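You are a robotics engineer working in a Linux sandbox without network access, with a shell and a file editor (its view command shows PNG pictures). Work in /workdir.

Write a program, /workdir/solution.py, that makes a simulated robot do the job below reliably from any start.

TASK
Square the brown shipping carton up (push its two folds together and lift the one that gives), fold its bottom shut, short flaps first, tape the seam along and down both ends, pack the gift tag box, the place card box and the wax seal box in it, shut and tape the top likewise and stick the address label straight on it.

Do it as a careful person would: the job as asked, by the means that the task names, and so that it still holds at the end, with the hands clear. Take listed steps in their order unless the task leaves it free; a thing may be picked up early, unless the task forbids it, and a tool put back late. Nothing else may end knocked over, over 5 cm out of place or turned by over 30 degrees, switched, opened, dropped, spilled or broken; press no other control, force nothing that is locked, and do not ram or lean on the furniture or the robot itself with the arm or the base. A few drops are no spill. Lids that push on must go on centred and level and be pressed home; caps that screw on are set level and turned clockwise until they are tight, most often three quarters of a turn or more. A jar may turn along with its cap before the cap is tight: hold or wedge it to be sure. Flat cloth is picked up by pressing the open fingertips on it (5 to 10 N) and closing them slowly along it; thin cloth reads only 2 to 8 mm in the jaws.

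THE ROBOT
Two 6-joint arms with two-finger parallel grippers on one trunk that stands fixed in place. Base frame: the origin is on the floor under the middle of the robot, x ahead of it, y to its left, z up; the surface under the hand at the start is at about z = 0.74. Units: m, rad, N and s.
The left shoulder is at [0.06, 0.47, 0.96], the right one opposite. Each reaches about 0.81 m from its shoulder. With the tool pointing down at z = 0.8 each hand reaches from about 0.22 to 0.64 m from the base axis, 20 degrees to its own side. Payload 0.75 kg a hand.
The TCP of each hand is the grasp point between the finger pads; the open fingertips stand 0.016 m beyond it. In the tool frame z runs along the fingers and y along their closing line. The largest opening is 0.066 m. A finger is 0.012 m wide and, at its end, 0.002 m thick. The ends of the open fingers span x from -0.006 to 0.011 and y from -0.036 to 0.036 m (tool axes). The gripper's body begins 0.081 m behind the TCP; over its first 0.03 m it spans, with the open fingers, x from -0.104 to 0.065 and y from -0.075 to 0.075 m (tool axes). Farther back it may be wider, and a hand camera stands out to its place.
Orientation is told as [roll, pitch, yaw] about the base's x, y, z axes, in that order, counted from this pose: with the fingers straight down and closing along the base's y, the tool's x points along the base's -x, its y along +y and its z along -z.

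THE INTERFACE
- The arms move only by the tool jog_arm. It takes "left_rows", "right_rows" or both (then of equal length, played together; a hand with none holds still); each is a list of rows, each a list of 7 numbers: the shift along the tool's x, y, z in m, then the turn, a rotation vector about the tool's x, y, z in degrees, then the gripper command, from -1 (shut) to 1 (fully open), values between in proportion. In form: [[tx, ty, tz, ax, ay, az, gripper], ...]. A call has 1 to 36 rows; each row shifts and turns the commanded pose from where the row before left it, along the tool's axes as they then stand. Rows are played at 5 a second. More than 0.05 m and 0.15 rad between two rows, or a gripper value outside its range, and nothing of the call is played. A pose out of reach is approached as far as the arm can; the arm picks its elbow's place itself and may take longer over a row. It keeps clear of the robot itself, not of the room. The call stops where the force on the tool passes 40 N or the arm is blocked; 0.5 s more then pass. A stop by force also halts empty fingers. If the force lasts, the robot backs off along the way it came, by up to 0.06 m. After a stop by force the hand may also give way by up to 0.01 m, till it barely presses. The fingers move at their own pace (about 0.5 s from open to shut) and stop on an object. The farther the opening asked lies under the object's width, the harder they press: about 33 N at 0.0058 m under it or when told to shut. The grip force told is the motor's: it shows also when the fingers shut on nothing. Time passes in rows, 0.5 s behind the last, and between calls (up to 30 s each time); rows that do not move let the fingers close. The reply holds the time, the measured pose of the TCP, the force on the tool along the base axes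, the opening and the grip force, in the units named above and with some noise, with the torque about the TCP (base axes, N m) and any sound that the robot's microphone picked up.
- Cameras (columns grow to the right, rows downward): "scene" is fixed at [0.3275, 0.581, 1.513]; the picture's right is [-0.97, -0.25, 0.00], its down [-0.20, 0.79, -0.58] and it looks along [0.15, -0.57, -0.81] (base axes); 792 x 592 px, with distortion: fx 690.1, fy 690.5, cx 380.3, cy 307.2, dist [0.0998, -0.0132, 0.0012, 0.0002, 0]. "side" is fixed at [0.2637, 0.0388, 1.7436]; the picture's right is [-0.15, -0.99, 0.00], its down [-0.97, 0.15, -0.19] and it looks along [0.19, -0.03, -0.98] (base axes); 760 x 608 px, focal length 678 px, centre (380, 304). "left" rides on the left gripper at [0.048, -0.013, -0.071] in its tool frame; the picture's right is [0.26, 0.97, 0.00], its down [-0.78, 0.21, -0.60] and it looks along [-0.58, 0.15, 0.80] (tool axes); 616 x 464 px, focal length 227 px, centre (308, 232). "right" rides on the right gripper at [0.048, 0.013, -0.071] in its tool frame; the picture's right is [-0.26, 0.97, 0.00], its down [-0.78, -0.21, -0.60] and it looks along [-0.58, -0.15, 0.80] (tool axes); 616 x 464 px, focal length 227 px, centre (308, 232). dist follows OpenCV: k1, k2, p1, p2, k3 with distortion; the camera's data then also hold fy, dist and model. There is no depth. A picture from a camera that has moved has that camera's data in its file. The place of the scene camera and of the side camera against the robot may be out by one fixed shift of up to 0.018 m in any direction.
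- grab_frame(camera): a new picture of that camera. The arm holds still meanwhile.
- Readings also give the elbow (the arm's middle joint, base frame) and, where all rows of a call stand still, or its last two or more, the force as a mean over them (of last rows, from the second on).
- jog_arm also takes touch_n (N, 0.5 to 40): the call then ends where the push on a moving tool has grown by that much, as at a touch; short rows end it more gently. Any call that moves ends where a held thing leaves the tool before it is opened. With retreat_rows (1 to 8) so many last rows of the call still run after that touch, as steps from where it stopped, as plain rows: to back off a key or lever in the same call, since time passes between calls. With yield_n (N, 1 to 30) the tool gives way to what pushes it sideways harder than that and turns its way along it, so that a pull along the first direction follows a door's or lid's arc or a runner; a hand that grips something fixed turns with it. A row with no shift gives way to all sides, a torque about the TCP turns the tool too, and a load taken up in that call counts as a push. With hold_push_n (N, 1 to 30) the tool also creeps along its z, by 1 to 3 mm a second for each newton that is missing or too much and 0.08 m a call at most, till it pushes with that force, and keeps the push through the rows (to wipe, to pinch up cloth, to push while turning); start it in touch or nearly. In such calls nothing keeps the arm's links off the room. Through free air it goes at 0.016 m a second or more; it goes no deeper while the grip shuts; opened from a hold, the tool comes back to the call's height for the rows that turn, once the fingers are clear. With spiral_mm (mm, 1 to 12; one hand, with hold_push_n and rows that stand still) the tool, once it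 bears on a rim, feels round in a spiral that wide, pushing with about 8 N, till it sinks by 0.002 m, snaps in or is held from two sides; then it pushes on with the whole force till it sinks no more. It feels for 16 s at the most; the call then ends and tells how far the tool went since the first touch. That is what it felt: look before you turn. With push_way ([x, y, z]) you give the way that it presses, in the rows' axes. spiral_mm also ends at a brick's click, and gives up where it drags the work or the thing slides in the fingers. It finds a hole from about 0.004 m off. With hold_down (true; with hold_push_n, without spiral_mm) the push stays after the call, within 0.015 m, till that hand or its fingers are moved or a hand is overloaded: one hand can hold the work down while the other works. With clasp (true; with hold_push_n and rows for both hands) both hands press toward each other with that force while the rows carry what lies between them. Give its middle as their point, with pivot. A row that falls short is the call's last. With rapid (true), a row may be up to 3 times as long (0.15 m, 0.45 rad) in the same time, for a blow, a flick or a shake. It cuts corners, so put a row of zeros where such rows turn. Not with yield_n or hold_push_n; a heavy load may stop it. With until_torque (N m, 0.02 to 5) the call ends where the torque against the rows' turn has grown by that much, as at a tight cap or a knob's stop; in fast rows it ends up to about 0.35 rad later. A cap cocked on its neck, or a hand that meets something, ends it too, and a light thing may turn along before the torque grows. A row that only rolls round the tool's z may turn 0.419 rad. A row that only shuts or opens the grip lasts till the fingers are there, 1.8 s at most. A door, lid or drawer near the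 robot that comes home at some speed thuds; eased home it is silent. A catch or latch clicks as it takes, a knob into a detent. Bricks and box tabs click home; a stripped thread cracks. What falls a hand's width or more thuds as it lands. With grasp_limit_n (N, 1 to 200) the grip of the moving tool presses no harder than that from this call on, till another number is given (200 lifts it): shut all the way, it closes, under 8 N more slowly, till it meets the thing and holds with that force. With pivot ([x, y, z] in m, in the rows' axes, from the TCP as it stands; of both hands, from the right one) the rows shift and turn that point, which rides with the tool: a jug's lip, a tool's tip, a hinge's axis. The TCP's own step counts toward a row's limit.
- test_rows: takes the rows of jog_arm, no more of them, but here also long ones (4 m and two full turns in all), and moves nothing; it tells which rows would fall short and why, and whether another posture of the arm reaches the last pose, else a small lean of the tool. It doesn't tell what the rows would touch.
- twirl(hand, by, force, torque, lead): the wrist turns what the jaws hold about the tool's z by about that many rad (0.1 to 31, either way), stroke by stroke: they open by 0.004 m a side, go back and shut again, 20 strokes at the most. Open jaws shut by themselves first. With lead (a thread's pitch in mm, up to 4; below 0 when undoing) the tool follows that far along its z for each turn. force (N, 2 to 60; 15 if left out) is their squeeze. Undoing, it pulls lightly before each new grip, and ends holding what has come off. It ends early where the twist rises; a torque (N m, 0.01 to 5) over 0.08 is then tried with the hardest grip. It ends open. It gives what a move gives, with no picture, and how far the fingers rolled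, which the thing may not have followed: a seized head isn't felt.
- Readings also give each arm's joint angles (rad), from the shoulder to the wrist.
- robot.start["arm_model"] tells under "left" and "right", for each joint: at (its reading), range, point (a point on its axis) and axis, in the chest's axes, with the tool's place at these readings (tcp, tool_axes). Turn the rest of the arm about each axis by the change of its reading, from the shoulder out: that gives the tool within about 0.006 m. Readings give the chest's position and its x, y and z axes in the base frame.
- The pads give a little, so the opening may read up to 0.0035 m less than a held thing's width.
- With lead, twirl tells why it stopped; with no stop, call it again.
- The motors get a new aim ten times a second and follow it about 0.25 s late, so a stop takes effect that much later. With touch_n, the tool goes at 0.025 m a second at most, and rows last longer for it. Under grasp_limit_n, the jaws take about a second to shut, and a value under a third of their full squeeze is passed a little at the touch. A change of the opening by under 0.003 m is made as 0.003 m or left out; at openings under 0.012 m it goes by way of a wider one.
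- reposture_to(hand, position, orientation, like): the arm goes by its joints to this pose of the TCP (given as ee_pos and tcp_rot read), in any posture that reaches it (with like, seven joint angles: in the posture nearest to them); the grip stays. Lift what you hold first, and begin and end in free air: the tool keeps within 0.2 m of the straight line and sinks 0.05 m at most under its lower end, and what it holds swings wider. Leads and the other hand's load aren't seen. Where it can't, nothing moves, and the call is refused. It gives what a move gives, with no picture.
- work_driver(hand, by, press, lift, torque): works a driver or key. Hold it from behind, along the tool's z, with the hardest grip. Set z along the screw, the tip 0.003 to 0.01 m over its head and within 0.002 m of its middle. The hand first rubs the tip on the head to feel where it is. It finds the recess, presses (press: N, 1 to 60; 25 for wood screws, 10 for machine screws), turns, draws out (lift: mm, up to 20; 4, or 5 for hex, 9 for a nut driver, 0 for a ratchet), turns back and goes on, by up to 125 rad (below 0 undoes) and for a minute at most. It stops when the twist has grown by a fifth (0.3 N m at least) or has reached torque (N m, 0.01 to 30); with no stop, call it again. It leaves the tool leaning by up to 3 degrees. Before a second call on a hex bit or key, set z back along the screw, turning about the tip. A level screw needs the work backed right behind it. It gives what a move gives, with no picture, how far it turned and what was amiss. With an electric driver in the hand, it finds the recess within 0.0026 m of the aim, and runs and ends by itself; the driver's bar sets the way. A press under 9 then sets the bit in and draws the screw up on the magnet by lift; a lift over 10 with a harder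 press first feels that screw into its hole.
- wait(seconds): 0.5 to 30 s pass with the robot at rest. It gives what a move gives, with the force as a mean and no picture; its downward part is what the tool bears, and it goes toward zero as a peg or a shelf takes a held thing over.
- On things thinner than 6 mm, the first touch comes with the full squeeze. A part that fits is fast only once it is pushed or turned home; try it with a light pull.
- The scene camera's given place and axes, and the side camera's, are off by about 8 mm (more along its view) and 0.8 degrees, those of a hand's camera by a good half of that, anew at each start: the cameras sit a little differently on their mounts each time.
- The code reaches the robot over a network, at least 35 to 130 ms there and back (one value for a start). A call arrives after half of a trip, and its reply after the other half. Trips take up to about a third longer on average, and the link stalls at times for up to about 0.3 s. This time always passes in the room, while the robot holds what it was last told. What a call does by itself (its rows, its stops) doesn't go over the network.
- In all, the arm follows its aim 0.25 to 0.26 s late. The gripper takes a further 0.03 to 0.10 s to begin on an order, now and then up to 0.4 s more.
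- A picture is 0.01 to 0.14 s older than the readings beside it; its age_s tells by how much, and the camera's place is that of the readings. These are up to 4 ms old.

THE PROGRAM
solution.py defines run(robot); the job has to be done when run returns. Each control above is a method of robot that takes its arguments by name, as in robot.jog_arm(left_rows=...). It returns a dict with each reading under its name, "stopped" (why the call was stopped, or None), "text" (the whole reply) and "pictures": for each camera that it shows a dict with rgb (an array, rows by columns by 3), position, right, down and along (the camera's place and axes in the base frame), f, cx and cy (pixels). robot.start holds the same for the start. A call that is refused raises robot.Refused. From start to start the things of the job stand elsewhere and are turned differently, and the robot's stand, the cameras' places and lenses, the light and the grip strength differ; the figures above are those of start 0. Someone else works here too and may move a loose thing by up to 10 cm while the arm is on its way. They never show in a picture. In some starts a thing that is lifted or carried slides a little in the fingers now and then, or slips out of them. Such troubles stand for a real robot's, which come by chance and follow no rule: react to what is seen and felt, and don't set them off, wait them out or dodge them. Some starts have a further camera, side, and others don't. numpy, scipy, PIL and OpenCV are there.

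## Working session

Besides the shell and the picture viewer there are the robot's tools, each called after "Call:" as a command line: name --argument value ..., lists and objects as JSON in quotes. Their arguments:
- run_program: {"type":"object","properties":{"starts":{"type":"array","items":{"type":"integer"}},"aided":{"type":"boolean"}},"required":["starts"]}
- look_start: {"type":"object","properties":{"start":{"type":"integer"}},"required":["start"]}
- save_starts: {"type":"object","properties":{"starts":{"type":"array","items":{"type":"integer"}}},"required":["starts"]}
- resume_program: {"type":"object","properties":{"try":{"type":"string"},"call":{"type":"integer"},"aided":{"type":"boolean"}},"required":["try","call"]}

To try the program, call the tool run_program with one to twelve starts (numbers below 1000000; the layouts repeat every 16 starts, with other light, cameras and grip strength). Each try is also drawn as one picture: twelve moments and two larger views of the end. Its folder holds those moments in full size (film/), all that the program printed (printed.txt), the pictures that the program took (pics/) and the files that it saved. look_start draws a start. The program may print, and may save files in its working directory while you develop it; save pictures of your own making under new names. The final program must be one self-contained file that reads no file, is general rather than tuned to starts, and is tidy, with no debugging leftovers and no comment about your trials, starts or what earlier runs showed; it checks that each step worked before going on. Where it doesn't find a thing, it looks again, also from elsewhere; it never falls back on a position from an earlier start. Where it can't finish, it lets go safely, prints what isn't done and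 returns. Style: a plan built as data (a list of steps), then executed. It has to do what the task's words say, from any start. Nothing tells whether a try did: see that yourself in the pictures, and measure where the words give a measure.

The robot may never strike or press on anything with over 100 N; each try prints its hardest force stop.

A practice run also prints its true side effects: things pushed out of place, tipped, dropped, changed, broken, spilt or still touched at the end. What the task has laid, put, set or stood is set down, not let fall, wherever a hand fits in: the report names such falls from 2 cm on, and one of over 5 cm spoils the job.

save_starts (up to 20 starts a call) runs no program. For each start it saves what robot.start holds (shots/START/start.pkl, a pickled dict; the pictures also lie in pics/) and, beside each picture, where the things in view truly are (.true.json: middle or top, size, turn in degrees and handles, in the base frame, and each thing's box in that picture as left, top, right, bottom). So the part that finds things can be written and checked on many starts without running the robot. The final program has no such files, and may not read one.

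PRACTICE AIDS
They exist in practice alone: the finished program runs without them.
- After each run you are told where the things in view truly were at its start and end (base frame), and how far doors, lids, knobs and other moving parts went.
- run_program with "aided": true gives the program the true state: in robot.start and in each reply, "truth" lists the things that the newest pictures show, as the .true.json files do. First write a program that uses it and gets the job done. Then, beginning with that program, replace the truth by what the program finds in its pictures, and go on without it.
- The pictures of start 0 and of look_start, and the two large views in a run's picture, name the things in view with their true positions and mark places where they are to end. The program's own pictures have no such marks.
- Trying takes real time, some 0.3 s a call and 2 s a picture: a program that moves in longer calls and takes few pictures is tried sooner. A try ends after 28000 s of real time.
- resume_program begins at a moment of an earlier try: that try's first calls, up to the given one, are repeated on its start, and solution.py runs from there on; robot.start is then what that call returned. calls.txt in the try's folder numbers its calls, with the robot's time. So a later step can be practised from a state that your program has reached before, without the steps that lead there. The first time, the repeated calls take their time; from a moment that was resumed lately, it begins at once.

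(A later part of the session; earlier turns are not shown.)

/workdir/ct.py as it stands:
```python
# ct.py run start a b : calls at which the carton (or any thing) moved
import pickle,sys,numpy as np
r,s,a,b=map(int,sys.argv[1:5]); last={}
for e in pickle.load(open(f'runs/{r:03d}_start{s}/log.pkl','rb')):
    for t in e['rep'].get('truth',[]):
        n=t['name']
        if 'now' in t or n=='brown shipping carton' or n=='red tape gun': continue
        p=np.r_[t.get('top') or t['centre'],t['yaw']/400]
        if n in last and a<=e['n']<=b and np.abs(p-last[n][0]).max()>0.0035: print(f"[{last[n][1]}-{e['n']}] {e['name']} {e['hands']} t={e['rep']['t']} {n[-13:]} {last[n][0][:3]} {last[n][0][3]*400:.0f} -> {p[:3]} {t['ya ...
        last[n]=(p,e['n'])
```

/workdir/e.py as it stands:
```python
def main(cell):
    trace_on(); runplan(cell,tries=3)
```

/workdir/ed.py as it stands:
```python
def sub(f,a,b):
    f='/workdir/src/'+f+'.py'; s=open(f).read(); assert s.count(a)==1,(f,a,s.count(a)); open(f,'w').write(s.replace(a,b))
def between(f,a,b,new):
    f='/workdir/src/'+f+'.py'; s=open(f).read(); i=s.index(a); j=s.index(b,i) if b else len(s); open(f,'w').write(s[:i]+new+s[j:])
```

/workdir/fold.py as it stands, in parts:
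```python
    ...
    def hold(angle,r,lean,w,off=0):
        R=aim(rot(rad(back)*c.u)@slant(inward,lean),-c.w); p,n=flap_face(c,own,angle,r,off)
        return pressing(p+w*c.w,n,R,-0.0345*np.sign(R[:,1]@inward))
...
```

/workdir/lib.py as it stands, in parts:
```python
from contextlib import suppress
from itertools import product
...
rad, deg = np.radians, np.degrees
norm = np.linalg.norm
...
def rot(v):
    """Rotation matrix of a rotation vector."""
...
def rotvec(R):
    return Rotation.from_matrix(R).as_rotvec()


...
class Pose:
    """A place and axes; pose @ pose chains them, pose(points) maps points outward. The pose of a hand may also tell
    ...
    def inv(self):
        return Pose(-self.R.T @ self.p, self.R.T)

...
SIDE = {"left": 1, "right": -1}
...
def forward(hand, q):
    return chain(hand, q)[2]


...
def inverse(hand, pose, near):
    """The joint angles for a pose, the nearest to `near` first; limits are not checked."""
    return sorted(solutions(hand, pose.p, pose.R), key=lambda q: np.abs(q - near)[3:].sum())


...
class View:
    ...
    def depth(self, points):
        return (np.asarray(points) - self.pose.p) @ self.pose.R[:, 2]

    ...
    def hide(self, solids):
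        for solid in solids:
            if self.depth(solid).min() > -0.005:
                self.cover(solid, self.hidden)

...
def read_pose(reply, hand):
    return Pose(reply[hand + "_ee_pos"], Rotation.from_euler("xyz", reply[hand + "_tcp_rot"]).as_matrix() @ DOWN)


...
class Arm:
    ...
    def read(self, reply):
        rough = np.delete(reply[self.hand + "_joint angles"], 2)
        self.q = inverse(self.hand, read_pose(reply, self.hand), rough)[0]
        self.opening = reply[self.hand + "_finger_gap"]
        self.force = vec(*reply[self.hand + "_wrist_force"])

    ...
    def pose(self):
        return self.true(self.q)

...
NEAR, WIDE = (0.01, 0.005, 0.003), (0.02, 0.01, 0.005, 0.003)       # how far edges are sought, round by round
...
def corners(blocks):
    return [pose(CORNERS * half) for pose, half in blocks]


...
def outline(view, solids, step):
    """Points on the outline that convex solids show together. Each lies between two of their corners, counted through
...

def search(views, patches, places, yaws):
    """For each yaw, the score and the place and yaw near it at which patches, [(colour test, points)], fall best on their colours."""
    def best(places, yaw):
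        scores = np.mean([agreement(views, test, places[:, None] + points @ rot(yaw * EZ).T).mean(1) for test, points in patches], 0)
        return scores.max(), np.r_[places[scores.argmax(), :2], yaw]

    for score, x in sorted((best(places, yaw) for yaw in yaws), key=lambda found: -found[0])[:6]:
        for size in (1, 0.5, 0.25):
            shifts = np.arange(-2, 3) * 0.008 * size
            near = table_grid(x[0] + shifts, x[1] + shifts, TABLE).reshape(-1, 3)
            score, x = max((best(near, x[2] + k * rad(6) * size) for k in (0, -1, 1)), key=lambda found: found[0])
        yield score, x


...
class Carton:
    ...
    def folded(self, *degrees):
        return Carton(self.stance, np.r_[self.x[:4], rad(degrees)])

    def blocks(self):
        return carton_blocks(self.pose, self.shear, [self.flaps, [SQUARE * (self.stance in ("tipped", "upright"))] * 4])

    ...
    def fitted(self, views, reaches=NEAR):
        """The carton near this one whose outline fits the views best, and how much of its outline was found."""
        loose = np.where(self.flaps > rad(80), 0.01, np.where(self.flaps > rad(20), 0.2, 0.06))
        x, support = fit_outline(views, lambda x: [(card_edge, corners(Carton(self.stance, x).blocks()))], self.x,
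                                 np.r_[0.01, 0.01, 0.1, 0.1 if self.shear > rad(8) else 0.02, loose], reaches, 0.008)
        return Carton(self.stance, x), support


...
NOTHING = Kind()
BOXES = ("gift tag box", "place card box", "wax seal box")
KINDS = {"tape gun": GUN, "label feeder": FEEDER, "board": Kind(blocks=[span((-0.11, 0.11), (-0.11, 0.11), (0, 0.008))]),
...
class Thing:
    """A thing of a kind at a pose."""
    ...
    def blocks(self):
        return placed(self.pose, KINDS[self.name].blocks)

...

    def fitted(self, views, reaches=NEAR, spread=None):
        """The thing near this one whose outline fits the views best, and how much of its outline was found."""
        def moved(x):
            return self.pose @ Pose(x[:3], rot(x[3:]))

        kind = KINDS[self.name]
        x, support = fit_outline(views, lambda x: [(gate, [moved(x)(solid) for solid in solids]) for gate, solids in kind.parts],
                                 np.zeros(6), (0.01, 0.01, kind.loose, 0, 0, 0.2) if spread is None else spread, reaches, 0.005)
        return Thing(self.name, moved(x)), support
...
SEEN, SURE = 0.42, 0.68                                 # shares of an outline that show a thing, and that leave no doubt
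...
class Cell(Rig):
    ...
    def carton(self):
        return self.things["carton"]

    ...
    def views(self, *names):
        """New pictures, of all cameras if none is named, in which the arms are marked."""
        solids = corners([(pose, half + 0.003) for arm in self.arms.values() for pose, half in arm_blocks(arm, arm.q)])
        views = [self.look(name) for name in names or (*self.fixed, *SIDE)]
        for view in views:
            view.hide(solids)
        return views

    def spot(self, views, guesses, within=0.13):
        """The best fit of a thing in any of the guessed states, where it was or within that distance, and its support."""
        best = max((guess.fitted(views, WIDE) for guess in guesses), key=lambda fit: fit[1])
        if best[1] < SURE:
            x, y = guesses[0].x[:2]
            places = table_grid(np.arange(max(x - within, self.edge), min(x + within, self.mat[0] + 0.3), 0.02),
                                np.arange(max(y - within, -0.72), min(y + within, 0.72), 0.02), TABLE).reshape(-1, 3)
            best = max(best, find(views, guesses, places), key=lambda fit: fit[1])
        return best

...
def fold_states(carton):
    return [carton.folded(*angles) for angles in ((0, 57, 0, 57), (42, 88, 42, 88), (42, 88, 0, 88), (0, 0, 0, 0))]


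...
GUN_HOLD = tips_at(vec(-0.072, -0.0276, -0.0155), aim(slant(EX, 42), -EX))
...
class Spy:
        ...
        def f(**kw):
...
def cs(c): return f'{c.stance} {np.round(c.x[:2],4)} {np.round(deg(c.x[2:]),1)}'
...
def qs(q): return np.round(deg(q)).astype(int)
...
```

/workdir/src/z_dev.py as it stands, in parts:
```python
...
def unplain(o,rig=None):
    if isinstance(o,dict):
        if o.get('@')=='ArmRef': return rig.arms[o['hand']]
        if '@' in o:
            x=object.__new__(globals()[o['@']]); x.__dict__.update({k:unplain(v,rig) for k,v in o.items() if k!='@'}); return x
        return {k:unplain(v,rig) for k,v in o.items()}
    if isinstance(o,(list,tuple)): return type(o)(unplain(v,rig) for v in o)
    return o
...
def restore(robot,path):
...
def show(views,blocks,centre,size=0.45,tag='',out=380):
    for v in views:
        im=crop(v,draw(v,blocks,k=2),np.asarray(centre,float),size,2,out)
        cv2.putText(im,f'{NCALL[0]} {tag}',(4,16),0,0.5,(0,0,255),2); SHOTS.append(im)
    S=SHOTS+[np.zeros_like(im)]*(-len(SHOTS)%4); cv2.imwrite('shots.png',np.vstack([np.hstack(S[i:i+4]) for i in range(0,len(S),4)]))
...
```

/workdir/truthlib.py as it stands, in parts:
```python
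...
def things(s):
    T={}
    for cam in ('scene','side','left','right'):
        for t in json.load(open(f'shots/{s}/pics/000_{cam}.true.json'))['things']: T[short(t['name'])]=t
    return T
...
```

```bash
cd /workdir && sed -i "s/t={e\['rep'\]\['t'\]}/t={e['rep'].get('t')}/" ct.py && cat offl.py && cat >> src/z_dev.py <<'E'
def replay(run,start,last,count=4):
    """The cell and its views as they were at the picture calls that end with call `last`."""
    d=f'/workdir/runs/{run:03d}_start{start}'; L={e['n']:e for e in pickle.load(open(d+'/log.pkl','rb'))}; cell=restore(None,(run,last,start))
    class R:
        def grab_frame(s,camera):
            n=max(n for n in L if n<=last and L[n]['name']=='grab_frame' and camera in L[n]['cams'])
            return dict(pictures={camera:dict(L[n]['cams'][camera],rgb=cv2.imread(f'{d}/im/{n:03d}_{camera}.png')[...,::-1].copy())})
    cell.robot=R(); return cell
E
./mk e.py; cat > t.py <<'E'
from lib import *
import lib
for s,n in ((22,178),(17,230),(17,192)):
    c=replay(81,s,n); a=c.left; held=a.held; a.held=[]; V=c.views(); closing=np.abs(a.hold.R[:,1])
    T0=Thing('tape gun',a.pose@a.hold.inv()); T,sup=T0.fitted(V,WIDE,np.r_[0.006-0.0045*closing,0.012+0.07*closing]); print(s,n,sup,(T0.pose.inv()@T.pose).p,deg(rotvec(T0.pose.R.T@T.pose.R)),[round(T.fitted([v],(0.003,),np.zeros(6))[1],2) for v in V])
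    show(V,T.blocks()[4:],T.pose((-0.02,0,0)),0.4,out=330)
E
python3 t.py
```

```text
# offline fixed-camera views of the saved starts
from truthlib import *
def fixed_views(s):
    path=f'/tmp/fv{s}.pkl'
    if not os.path.exists(path):
        st=pickle.load(open(f'shots/{s}/start.pkl','rb'))
        V=[View(n,p,camera_pose(p)) for n,p in st['pictures'].items() if n not in SIDE]; mat=find_mat(V)
        for v in V: align_to_mat(v,mat,0.012,0.015,(25,12,6,3,2)); v.balance(table_white(v,mat))
        keep(V,'tmp'); os.replace('views_tmp.pkl',path); pickle.dump(mat,open(path+'m','wb'))
    return kept(path),pickle.load(open(path+'m','rb'))
22 178 0.1407942238267148 [ 0.0014 -0.0013  0.0023] [-0.0595 -2.757  -0.0145] [np.float64(0.34), np.float64(0.13), 0.0, 0.0]
17 230 0.35856573705179284 [ 0.0015 -0.0024  0.0023] [ 1.1435 -2.6307 -0.5594] [0.0, np.float64(0.53), 0.0, 0.0]
17 192 0.43333333333333335 [-0.0005 -0.0028  0.0068] [ 0.2215 -3.4577  0.379 ] [0.0, np.float64(0.63), 0.0, 0.0]
```

View /workdir/shots.png

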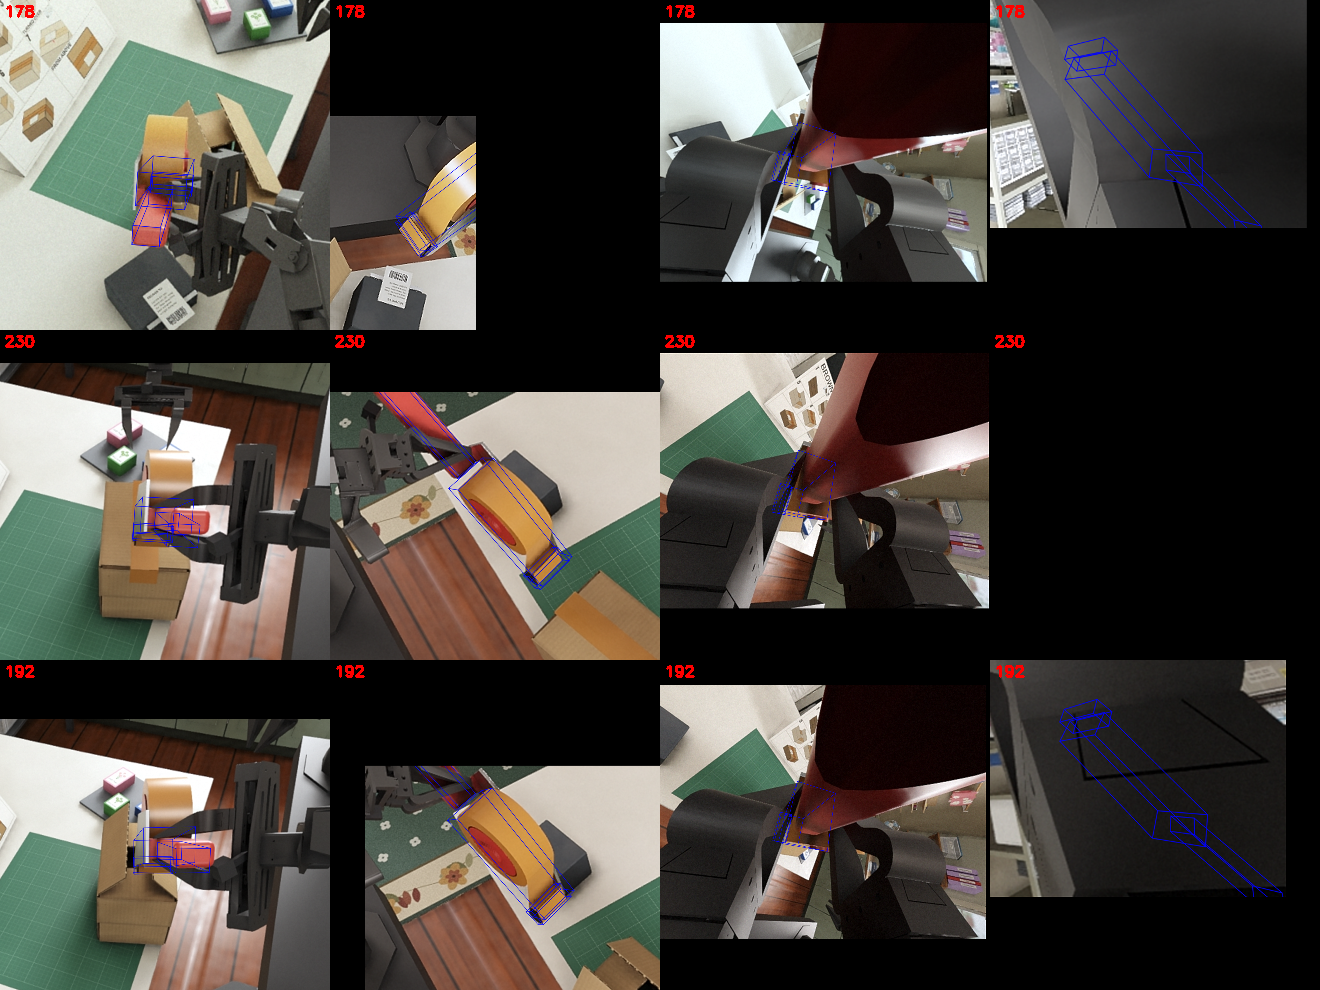

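```bash
cd /workdir && cat > sl.py <<'E'
# sl.py run start : true place of carried things in the hand's frame, per call
import sys; from lib import *
r,s=map(int,sys.argv[1:3]); L=pickle.load(open(f'runs/{r:03d}_start{s}/log.pkl','rb')); last={}
for e in L:
    if not e['state']: continue
    for h in SIDE:
        a=e['state']['arms'][h]; n=a['carried']
        if not n or h+'_ee_pos' not in e['rep']: continue
        t=[t for t in e['rep'].get('truth',[]) if t['name'].endswith(n)]
        if not t: continue
        P=read_pose(e['rep'],h); q=inverse(h,P,np.delete(e['rep'][h+'_joint angles'],2))[0]; P=forward(h,q+a['error'][:6])+a['error'][6:9]; H=unplain(a['hold']); G=P@(GUN_HOLD if n=='tape gun' else H).inv()
        T0=[x for x in L[0]['rep'].get('truth',[])]
        pts=np.array([t[0]['centre']]+t[0].get('handles',[])[:1])+np.array(eval(sys.argv[3]))
        v=np.round(G.inv()(pts).ravel()*1e3).astype(int)
        if n not in last or np.abs(v-last[n]).max()>5: print(e['n'],n[:4],v,round(e['rep'][h+'_finger_gap']*1e3,1),end=' | '); last[n]=v
E
grep -h "spot tape gun\|check_hold" runs/081_start25/out.txt | cut -c1-120;  python3 sl.py 81 25 "[0,0,0]"; python3 ct.py 81 25 560 600
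```

```text
[31]   spot tape gun [0.5372 0.2671 0.7688] -90.3 s=0.75 d=[ 69. 283.]
[262]   spot tape gun [0.5541 0.2691 0.7687] -76.9 s=0.74 d=[17.  2.]
[269]   spot tape gun [0.5535 0.2684 0.77  ] -76.9 s=0.66 d=[-1. -1.]
[278]   check_hold [-0.0811 -0.0258  0.0006] [ 0.3  1.1 -0.5] gap 0.0217
[317]   check_hold [-0.0808 -0.0254 -0.002 ] [-1.2  1.8  0.6] gap 0.0226
[390]   check_hold [0.001  0.0158 0.0137] [-1.7 -0.1 -0.3] gap 0.049
[424]   check_hold [-0.0006  0.02    0.0196] [-0.5 -0.   0.2] gap 0.0555
[458]   check_hold [0.0007 0.0027 0.0181] [ 1.2 -0.1  0.2] gap 0.044
[567]   spot tape gun [0.552  0.2662 0.7701] -79.1 s=0.68 d=[-1. -1.]
[583]   spot tape gun [0.5378 0.2681 0.7687] -72.1 s=0.69 d=[-14.   2.]
[590]   spot tape gun [0.5372 0.2674 0.7701] -72.6 s=0.62 d=[-1. -1.]
[599]   check_hold [-0.0797 -0.0277 -0.0005] [0.2 2.  0.6] gap 0.0217
[638]   check_hold [-0.0797 -0.0304 -0.0013] [-0.6  4.   2. ] gap 0.022
273 tape [ -33  -16   -2 -127  -32   -3] 21.7 | 274 tape [ -34   -8    4 -128  -25    2] 21.7 | 309 tape [ -32  -12    6 -126  -19    0] 22.6 | 318 tape [ -30  -17   -6 -124  -29    2] 22.3 | 322 tape [ -33  -16   -1 -126  -31   -4] 21.7 | 386 gift [-5  0  6] 49.0 | 391 gift [ 5 -3  0] 49.0 | 420 plac [-3  3 -3] 55.5 | 425 plac [ 5 -3 -1] 55.8 | 454 wax  [-5  0  3] 44.0 | 459 wax  [ 6 -2 -1] 44.0 | 571 tape [ -28  -14 -102 -118  -43 -100] 0.0 | 594 tape [ -34  -16    0 -127  -33   -2] 21.7 | 595 tape [ -34   -8    5 -128  -25    2] 21.7 | 630 tape [ -32  -13    7 -126  -19    0] 22.9 | 641 tape [ -32  -17   -2 -125  -31    0] 22.0 | 675 labe [ 0 -1 46] 0.0 | 684 labe [ 1 17 45] 0.0 | 
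```

```bash
cd /workdir && cat > t.py <<'E'
from lib import *
import lib
c=replay(81,20,293); V=c.views(); T,s=c.things['gift tag box'].fitted(V,WIDE); print(s,[round(T.fitted([v],(0.003,),np.zeros(6))[1],2) for v in V],[len(outline(v,corners(T.blocks()),0.005)[0]) for v in V])
show(V,T.blocks(),T.pose.p,0.25,out=330)
c=replay(81,24,405); V=c.views()
for g in fold_states(c.carton)[::3]:
    K,s=g.fitted(V,WIDE); print(cs(K),s,[round(K.fitted([v],(0.003,))[1],2) for v in V],[len(outline(v,corners(K.blocks()),0.008)[0]) for v in V])
show(V,K.blocks(),K.top,0.4,out=330)
E
python3 t.py; sed -n '/^class View/,/^def /p' src/b_vis.py
```

```text
0.38613861386138615 [0.0, 0.0, 0.0, np.float64(0.83)] [54, 0, 0, 39]
upright [ 0.3581 -0.1012] [-55.2  90.1   0.3  46.4   0.4  51.9] 0.7711442786069652 [np.float64(0.73), np.float64(0.89), np.float64(0.64), np.float64(0.87)] [200, 191, 76, 107]
upright [ 0.3581 -0.101 ] [-55.3  90.    3.7   1.    0.8   8.3] 0.7855855855855856 [np.float64(0.7), np.float64(0.88), np.float64(0.65), np.float64(0.89)] [185, 194, 77, 94]
class View:
    """A picture with its camera. Its features are log brightness, log green/red and log green/blue."""

    def __init__(self, name, picture, pose, white=(5.45, 0, 0.02)):
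        self.name, self.pose, self.rgb = name, pose, np.asarray(picture["rgb"])
        self.f = vec(picture["f"], picture.get("fy", picture["f"]))
        self.c = vec(picture["cx"], picture["cy"])
        self.dist = picture.get("dist")
        self.size = vec(*self.rgb.shape[1::-1])
        self.hidden = np.zeros(self.rgb.shape[:2], np.uint8)
        self.log = log = np.log(cv2.GaussianBlur(self.rgb.astype(np.float32), (0, 0), 0.6) + 12)
        self.feat = np.dstack([log.mean(2), log[..., 1] - log[..., 0], log[..., 1] - log[..., 2]])
        self.balance(white)

    def balance(self, white):
        """Stacks the features, counted from those of the bare table, on the picture's own colours."""
        self.white, self.maps = white, {}
        self.stack = np.dstack([self.feat - np.float32(white), np.exp(self.log)])

    def depth(self, points):
        return (np.asarray(points) - self.pose.p) @ self.pose.R[:, 2]

    def project(self, points, pose=None):
        pose = pose or self.pose
        X = (np.asarray(points, float) - pose.p) @ pose.R
        xy = X[..., :2] / np.maximum(X[..., 2:], 1e-3)
        if self.dist is not None:
            k1, k2, p1, p2, k3 = self.dist
            x, y = xy[..., 0], xy[..., 1]
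            r2 = np.minimum(x * x + y * y, 2.0)
            k = 1 + r2 * (k1 + r2 * (k2 + r2 * k3))
            xy = np.stack([x * k + 2 * p1 * x * y + p2 * (r2 + 2 * x * x),
                           y * k + p1 * (r2 + 2 * y * y) + 2 * p2 * x * y], -1)
        return xy * self.f + self.c

    def inside(self, uv, margin=2):
        return ((uv > margin) & (uv < self.size - 1 - margin)).all(-1)

    def cover(self, solid, mask):
        """Paints a convex solid's shadow into a mask, and returns which of its corners go round it."""
        uv = np.float32(np.clip(self.project(solid), -4000, 4000))
        hull = cv2.convexHull(uv, returnPoints=False)[:, 0]
        cv2.fillConvexPoly(mask, np.int32(uv[hull] * 16), 1, shift=4)
        return hull

    def hide(self, solids):
        for solid in solids:
            if self.depth(solid).min() > -0.005:
                self.cover(solid, self.hidden)

    def sample(self, uv, image=None):
        image = self.feat if image is None else image
        flat = uv.reshape(-1, 2).astype(np.float32)
        grid = np.vstack([flat, np.zeros((1000 - len(flat) % 1000, 2), np.float32)]).reshape(-1, 1000, 2)
        out = cv2.remap(image, grid[..., 0], grid[..., 1], cv2.INTER_LINEAR, borderMode=cv2.BORDER_REPLICATE)
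        return out.reshape((-1,) + image.shape[2:])[:len(flat)].reshape(uv.shape[:-1] + image.shape[2:])

    def across(self, points, along, outward):
        """Where edge points lie in the picture, the edge's normal there, and pixels per metre along it."""
        uv = self.project(points)
        t = self.project(points + 1e-3 * along) - uv
        n = t[:, ::-1] * (-1, 1) / (norm(t, axis=1, keepdims=True) + 1e-12)
        k = ((self.project(points + 1e-3 * outward) - uv) * n).sum(1)
        return uv, n * np.where(k < 0, -1, 1)[:, None], np.abs(k) * 1e3

    def profile(self, uv, n, reach, image=None):
        """Half-pixel steps across an edge: the steps, what is seen there, and whether it is in the picture."""
        d = np.arange(-reach, reach + 0.01, 0.5)
        line = uv[:, None] + d[None, :, None] * n[:, None]
        t = (n[:, ::-1] * (-1.5, 1.5))[:, None]
        return d, sum(self.sample(line + k * t, image) for k in (-1, 0, 1)) / 3, self.inside(line)


def peak(d, score):
```

View /workdir/shots.png

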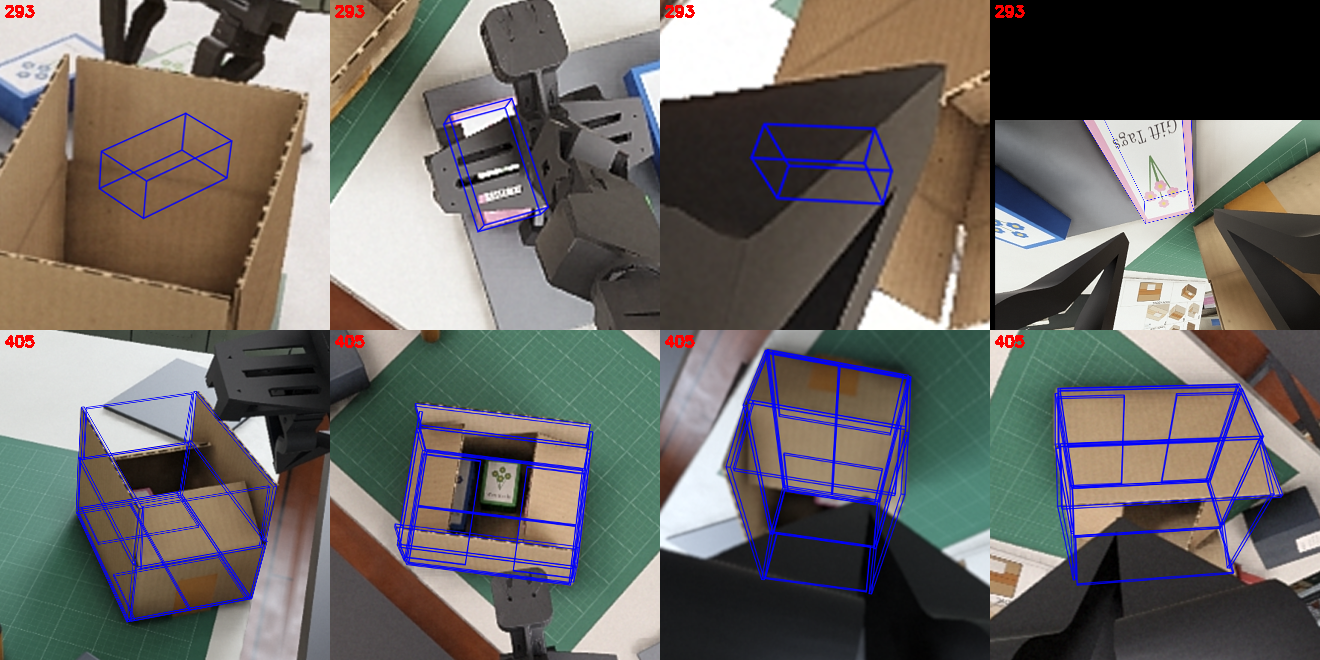

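```bash
cd /workdir && python3 - <<'E'
from ed import *
sub('b_vis','''    def sample(self, uv, image=None):''','''    def behind(self, solids):
        """The same view with these solids marked as well."""
        view = copy(self)
        view.hidden, view.maps = self.hidden.copy(), {}
        view.hide(solids)
        return view

    def sample(self, uv, image=None):''')
sub('d_models','''def search(views,''','''def coverage(views, test, solids):
    """By how many square metres the colours that pass the test outweigh the others where the solids show."""
    total = 0.0
    for view in views:
        shown = view.behind(solids).hidden > view.hidden
        total += (2.0 * test(view.stack[shown][:, :3]) - 1).sum() * (view.depth(np.vstack(solids)).mean() / view.f[0]) ** 2
    return total


def search(views,''')
sub('d_models','''    def fitted(self, views, reaches=NEAR, spread=None):
        """The thing near this one whose outline fits the views best, and how much of its outline was found."""
        def moved(x):
            return self.pose @ Pose(x[:3], rot(x[3:]))
''','''    def fitted(self, views, reaches=NEAR, spread=None, pivot=np.zeros(3)):
        """The thing near this one whose outline fits the views best, and how much of its outline was found."""
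        def moved(x):
            return self.pose @ Pose(x[:3] + pivot, rot(x[3:])) @ Pose(-pivot)
''')
between('f_cell','    def spot(self','        if best[1] < SURE:','''    def screened(self, views, thing):
        """The views with the things marked that stand between their cameras and this one."""
        others = [other for name, other in self.things.items() if name not in (thing.name, "board", self.left.carried, self.right.carried)]
        return [view.behind([solid for other in others if norm(other.x[:2] - view.pose.p[:2]) < norm(thing.x[:2] - view.pose.p[:2])
                             for solid in corners(other.blocks())]) for view in views]

    def spot(self, views, guesses, within=0.13):
        """The best fit of a thing in any of the guessed states, where it was or within that distance, and its support.
        Between states whose outlines fit alike, the colours inside them decide."""
        if guesses[0].name in self.things:
            views = self.screened(views, guesses[0])
        fits = [guess.fitted(views, WIDE) for guess in guesses]
        alike = [fit for fit in fits if fit[1] >= max(support for _, support in fits) - 0.08]
        best = max(alike, key=lambda fit: coverage(views, is_carton, corners(fit[0].blocks()))) if alike[1:] else alike[0]
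''')
E
head -20 src/a_geo.py; cat > t.py <<'E'
from lib import *
import lib,glob,sys
for s in sys.argv[1:]:
    L=pickle.load(open(f'runs/081_start{s}/log.pkl','rb')); txt=open(f'runs/081_start{s}/out.txt').read().split('\n'); step=None
    for l in txt:
        if l.startswith('--- ') and l[4].isdigit(): step=int(l.split()[1])
        if ' spot up' in l and step in (5,6,13,14,7,15):
            n=int(l[1:l.index(']')]); c=replay(81,int(s),n)
            if L[n-1]['name']!='grab_frame': continue
            V=c.screened(c.views(),c.carton); out=[]
            for g in fold_states(c.carton)+[c.carton.folded(90,90,90,90)]:
                K,sup=g.fitted(V,WIDE); out.append((sup,1e4*coverage(V,is_carton,corners(K.blocks())),K))
            m=max(o[0] for o in out); al=[o for o in out if o[0]>=m-0.08]; b=max(al,key=lambda o:o[1]); bs=max(out,key=lambda o:o[0])
            end='top' if step>10 else 'bottom'; T={k[2:5]:round(v['now']) for k,v in TRUTH.items() if end+'_flap' in k and v['call']>=n-4}
            print(s,n,step,T,'->',qs(b[2].flaps),'' if b is bs else f'(sup {qs(bs[2].flaps)})',' '.join(f'{o[0]:.2f}/{o[1]-b[1]:.0f}' for o in out),flush=True); TRUTH.clear()
E
sed -i 's/^from contextlib import suppress/from contextlib import suppress\nfrom copy import copy/' src/a_geo.py; ./mk e.py; (OMP_NUM_THREADS=1 python3 t.py 24 > /tmp/a.txt &  OMP_NUM_THREADS=1 python3 t.py 25 > /tmp/b.txt; wait); cat /tmp/a.txt /tmp/b.txt | cut -c1-170
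```

```text
from contextlib import suppress
from itertools import product

import cv2
import numpy as np
from scipy.ndimage import map_coordinates
from scipy.optimize import least_squares
from scipy.spatial.transform import Rotation

# ---------------------------------------------------------------- geometry

EX, EY, EZ = np.eye(3)
TABLE = 0.74
rad, deg = np.radians, np.degrees
norm = np.linalg.norm


class Trouble(Exception):
    """A step did not come off."""

24 112 5 {'bac': 1, 'lef': 0, 'fro': 0, 'rig': 0} -> [-1  1  3  1]  0.59/-139 0.41/-213 0.52/-187 0.73/0 0.40/-262
24 120 5 {'bac': 0, 'lef': 57, 'fro': 0, 'rig': 55} -> [-1 55  2 56]  0.74/0 0.46/-138 0.66/-45 0.60/-176 0.56/-137
24 127 6 {'bac': 0, 'lef': 57, 'fro': 0, 'rig': 55} -> [ 0 54  1 58]  0.65/0 0.36/-194 0.52/-65 0.49/-193 0.44/-233
24 158 6 {'bac': 42, 'lef': 86, 'fro': 43, 'rig': 86} -> [43 88 42 88]  0.48/-131 0.75/0 0.57/-63 0.45/-245 0.67/-24
24 181 7 {'bac': 42, 'lef': 86, 'fro': 43, 'rig': 86} -> [42 88 40 88] (sup [90 90 90 90]) 0.45/-109 0.81/0 0.48/-93 0.40/-191 0.82/-12
24 187 7 {'bac': 42, 'lef': 86, 'fro': 43, 'rig': 86} -> [43 88 42 88]  0.49/-156 0.75/0 0.58/-83 0.49/-231 0.68/-16
24 199 7 {'bac': 42, 'lef': 86, 'fro': 43, 'rig': 86} -> [40 88 42 88]  0.54/-120 0.80/0 0.57/-107 0.51/-230 0.74/-9
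24 245 7 {'bac': 90, 'lef': 90, 'fro': 90, 'rig': 90} -> [90 90 90 90]  0.46/-300 0.54/-140 0.47/-242 0.43/-518 0.66/0
24 395 13 {'bac': 1, 'lef': 1, 'fro': 0, 'rig': 0} -> [2 0 1 1]  0.63/-64 0.46/-140 0.54/-93 0.72/0 0.43/-169
24 405 13 {'bac': 1, 'lef': 53, 'fro': 0, 'rig': 58} -> [ 0 46  0 52] (sup [4 1 1 8]) 0.77/0 0.57/-91 0.65/-27 0.79/-65 0.62/-68
24 410 13 {'bac': 1, 'lef': 53, 'fro': 0, 'rig': 58} -> [ 0 54  0 52]  0.79/0 0.58/-102 0.68/-38 0.79/-76 0.63/-79
24 419 13 {'bac': 1, 'lef': 53, 'fro': 0, 'rig': 58} -> [ 2 54  0 51]  0.77/0 0.53/-119 0.64/-47 0.76/-68 0.56/-99
24 429 13 {'bac': 1, 'lef': 56, 'fro': 0, 'rig': 58} -> [ 1 46  1 52] (sup [4 1 1 8]) 0.76/0 0.57/-89 0.66/-25 0.78/-64 0.62/-66
24 434 13 {'bac': 1, 'lef': 56, 'fro': 0, 'rig': 58} -> [ 1 45  0 52]  0.77/0 0.60/-84 0.67/-20 0.75/-73 0.64/-62
24 443 13 {'bac': 1, 'lef': 56, 'fro': 0, 'rig': 58} -> [ 2 54  0 51]  0.77/0 0.54/-115 0.65/-44 0.75/-69 0.57/-95
24 453 13 {'bac': 1, 'lef': 56, 'fro': 0, 'rig': 58} -> [ 1 47  0 52] (sup [2 1 1 8]) 0.77/0 0.57/-101 0.66/-37 0.78/-65 0.61/-79
25 212 5 {'lef': 1, 'fro': 0, 'bac': 0, 'rig': 0} -> [0 0 2 1]  0.61/-82 0.47/-206 0.53/-137 0.74/0 0.46/-213
25 220 5 {'lef': 56, 'fro': 0, 'bac': 0, 'rig': 58} -> [-1 58  2 57]  0.72/0 0.50/-135 0.68/-33 0.65/-103 0.54/-123
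25 227 6 {'lef': 56, 'fro': 0, 'bac': 0, 'rig': 58} -> [ 0 58  1 56]  0.63/0 0.40/-172 0.51/-49 0.51/-209 0.41/-219
25 257 6 {'lef': 86, 'fro': 43, 'bac': 43, 'rig': 86} -> [44 88 43 88]  0.55/-141 0.76/0 0.60/-82 0.51/-243 0.76/-4
25 285 7 {'lef': 86, 'fro': 43, 'bac': 43, 'rig': 86} -> [90 90 90 90] (sup [37 88 42 88]) 0.42/-110 0.78/-2 0.49/-104 0.39/-196 0.76/0
25 331 7 {'lef': 90, 'fro': 90, 'bac': 90, 'rig': 90} -> [90 90 90 90]  0.51/-319 0.67/-50 0.52/-274 0.46/-478 0.70/0
25 481 13 {'lef': 0, 'fro': -1, 'bac': 1, 'rig': 0} -> [2 2 1 2]  0.68/-22 0.56/-101 0.65/-33 0.75/0 0.55/-105
25 491 13 {'lef': 56, 'fro': -1, 'bac': 1, 'rig': 57} -> [42 88  0 88] (sup [ 2 58  0 54]) 0.63/-5 0.50/-97 0.62/0 0.63/-59 0.50/-74
25 498 14 {'lef': 56, 'fro': -1, 'bac': 1, 'rig': 57} -> [ 2 57  0 56]  0.80/0 0.58/-125 0.76/-5 0.77/-119 0.59/-106
25 529 14 {'lef': 86, 'fro': 42, 'bac': 44, 'rig': 86} -> [90 90 90 90] (sup [44 88 41 88]) 0.59/-134 0.79/-2 0.61/-122 0.63/-170 0.74/0
25 536 15 {'lef': 86, 'fro': 42, 'bac': 44, 'rig': 86} -> [90 90 90 90] (sup [46 88 42 88]) 0.53/-142 0.73/-2 0.56/-97 0.55/-163 0.65/0
25 560 15 {'lef': 86, 'fro': 44, 'bac': 44, 'rig': 86} -> [90 90 90 90] (sup [44 88 44 88]) 0.59/-142 0.82/-0 0.63/-129 0.59/-176 0.74/0
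25 578 15 {'lef': 86, 'fro': 44, 'bac': 44, 'rig': 86} -> [90 90 90 90] (sup [44 88 44 88]) 0.58/-172 0.82/-3 0.61/-159 0.59/-205 0.74/0
25 606 15 {'lef': 86, 'fro': 44, 'bac': 44, 'rig': 86} -> [42 88 44 88]  0.47/-126 0.78/0 0.47/-126 0.46/-169 0.72/-3
25 655 15 {'lef': 90, 'fro': 90, 'bac': 90, 'rig': 90} -> [90 90 90 90]  0.53/-324 0.74/-29 0.54/-311 0.54/-393 0.75/0
```

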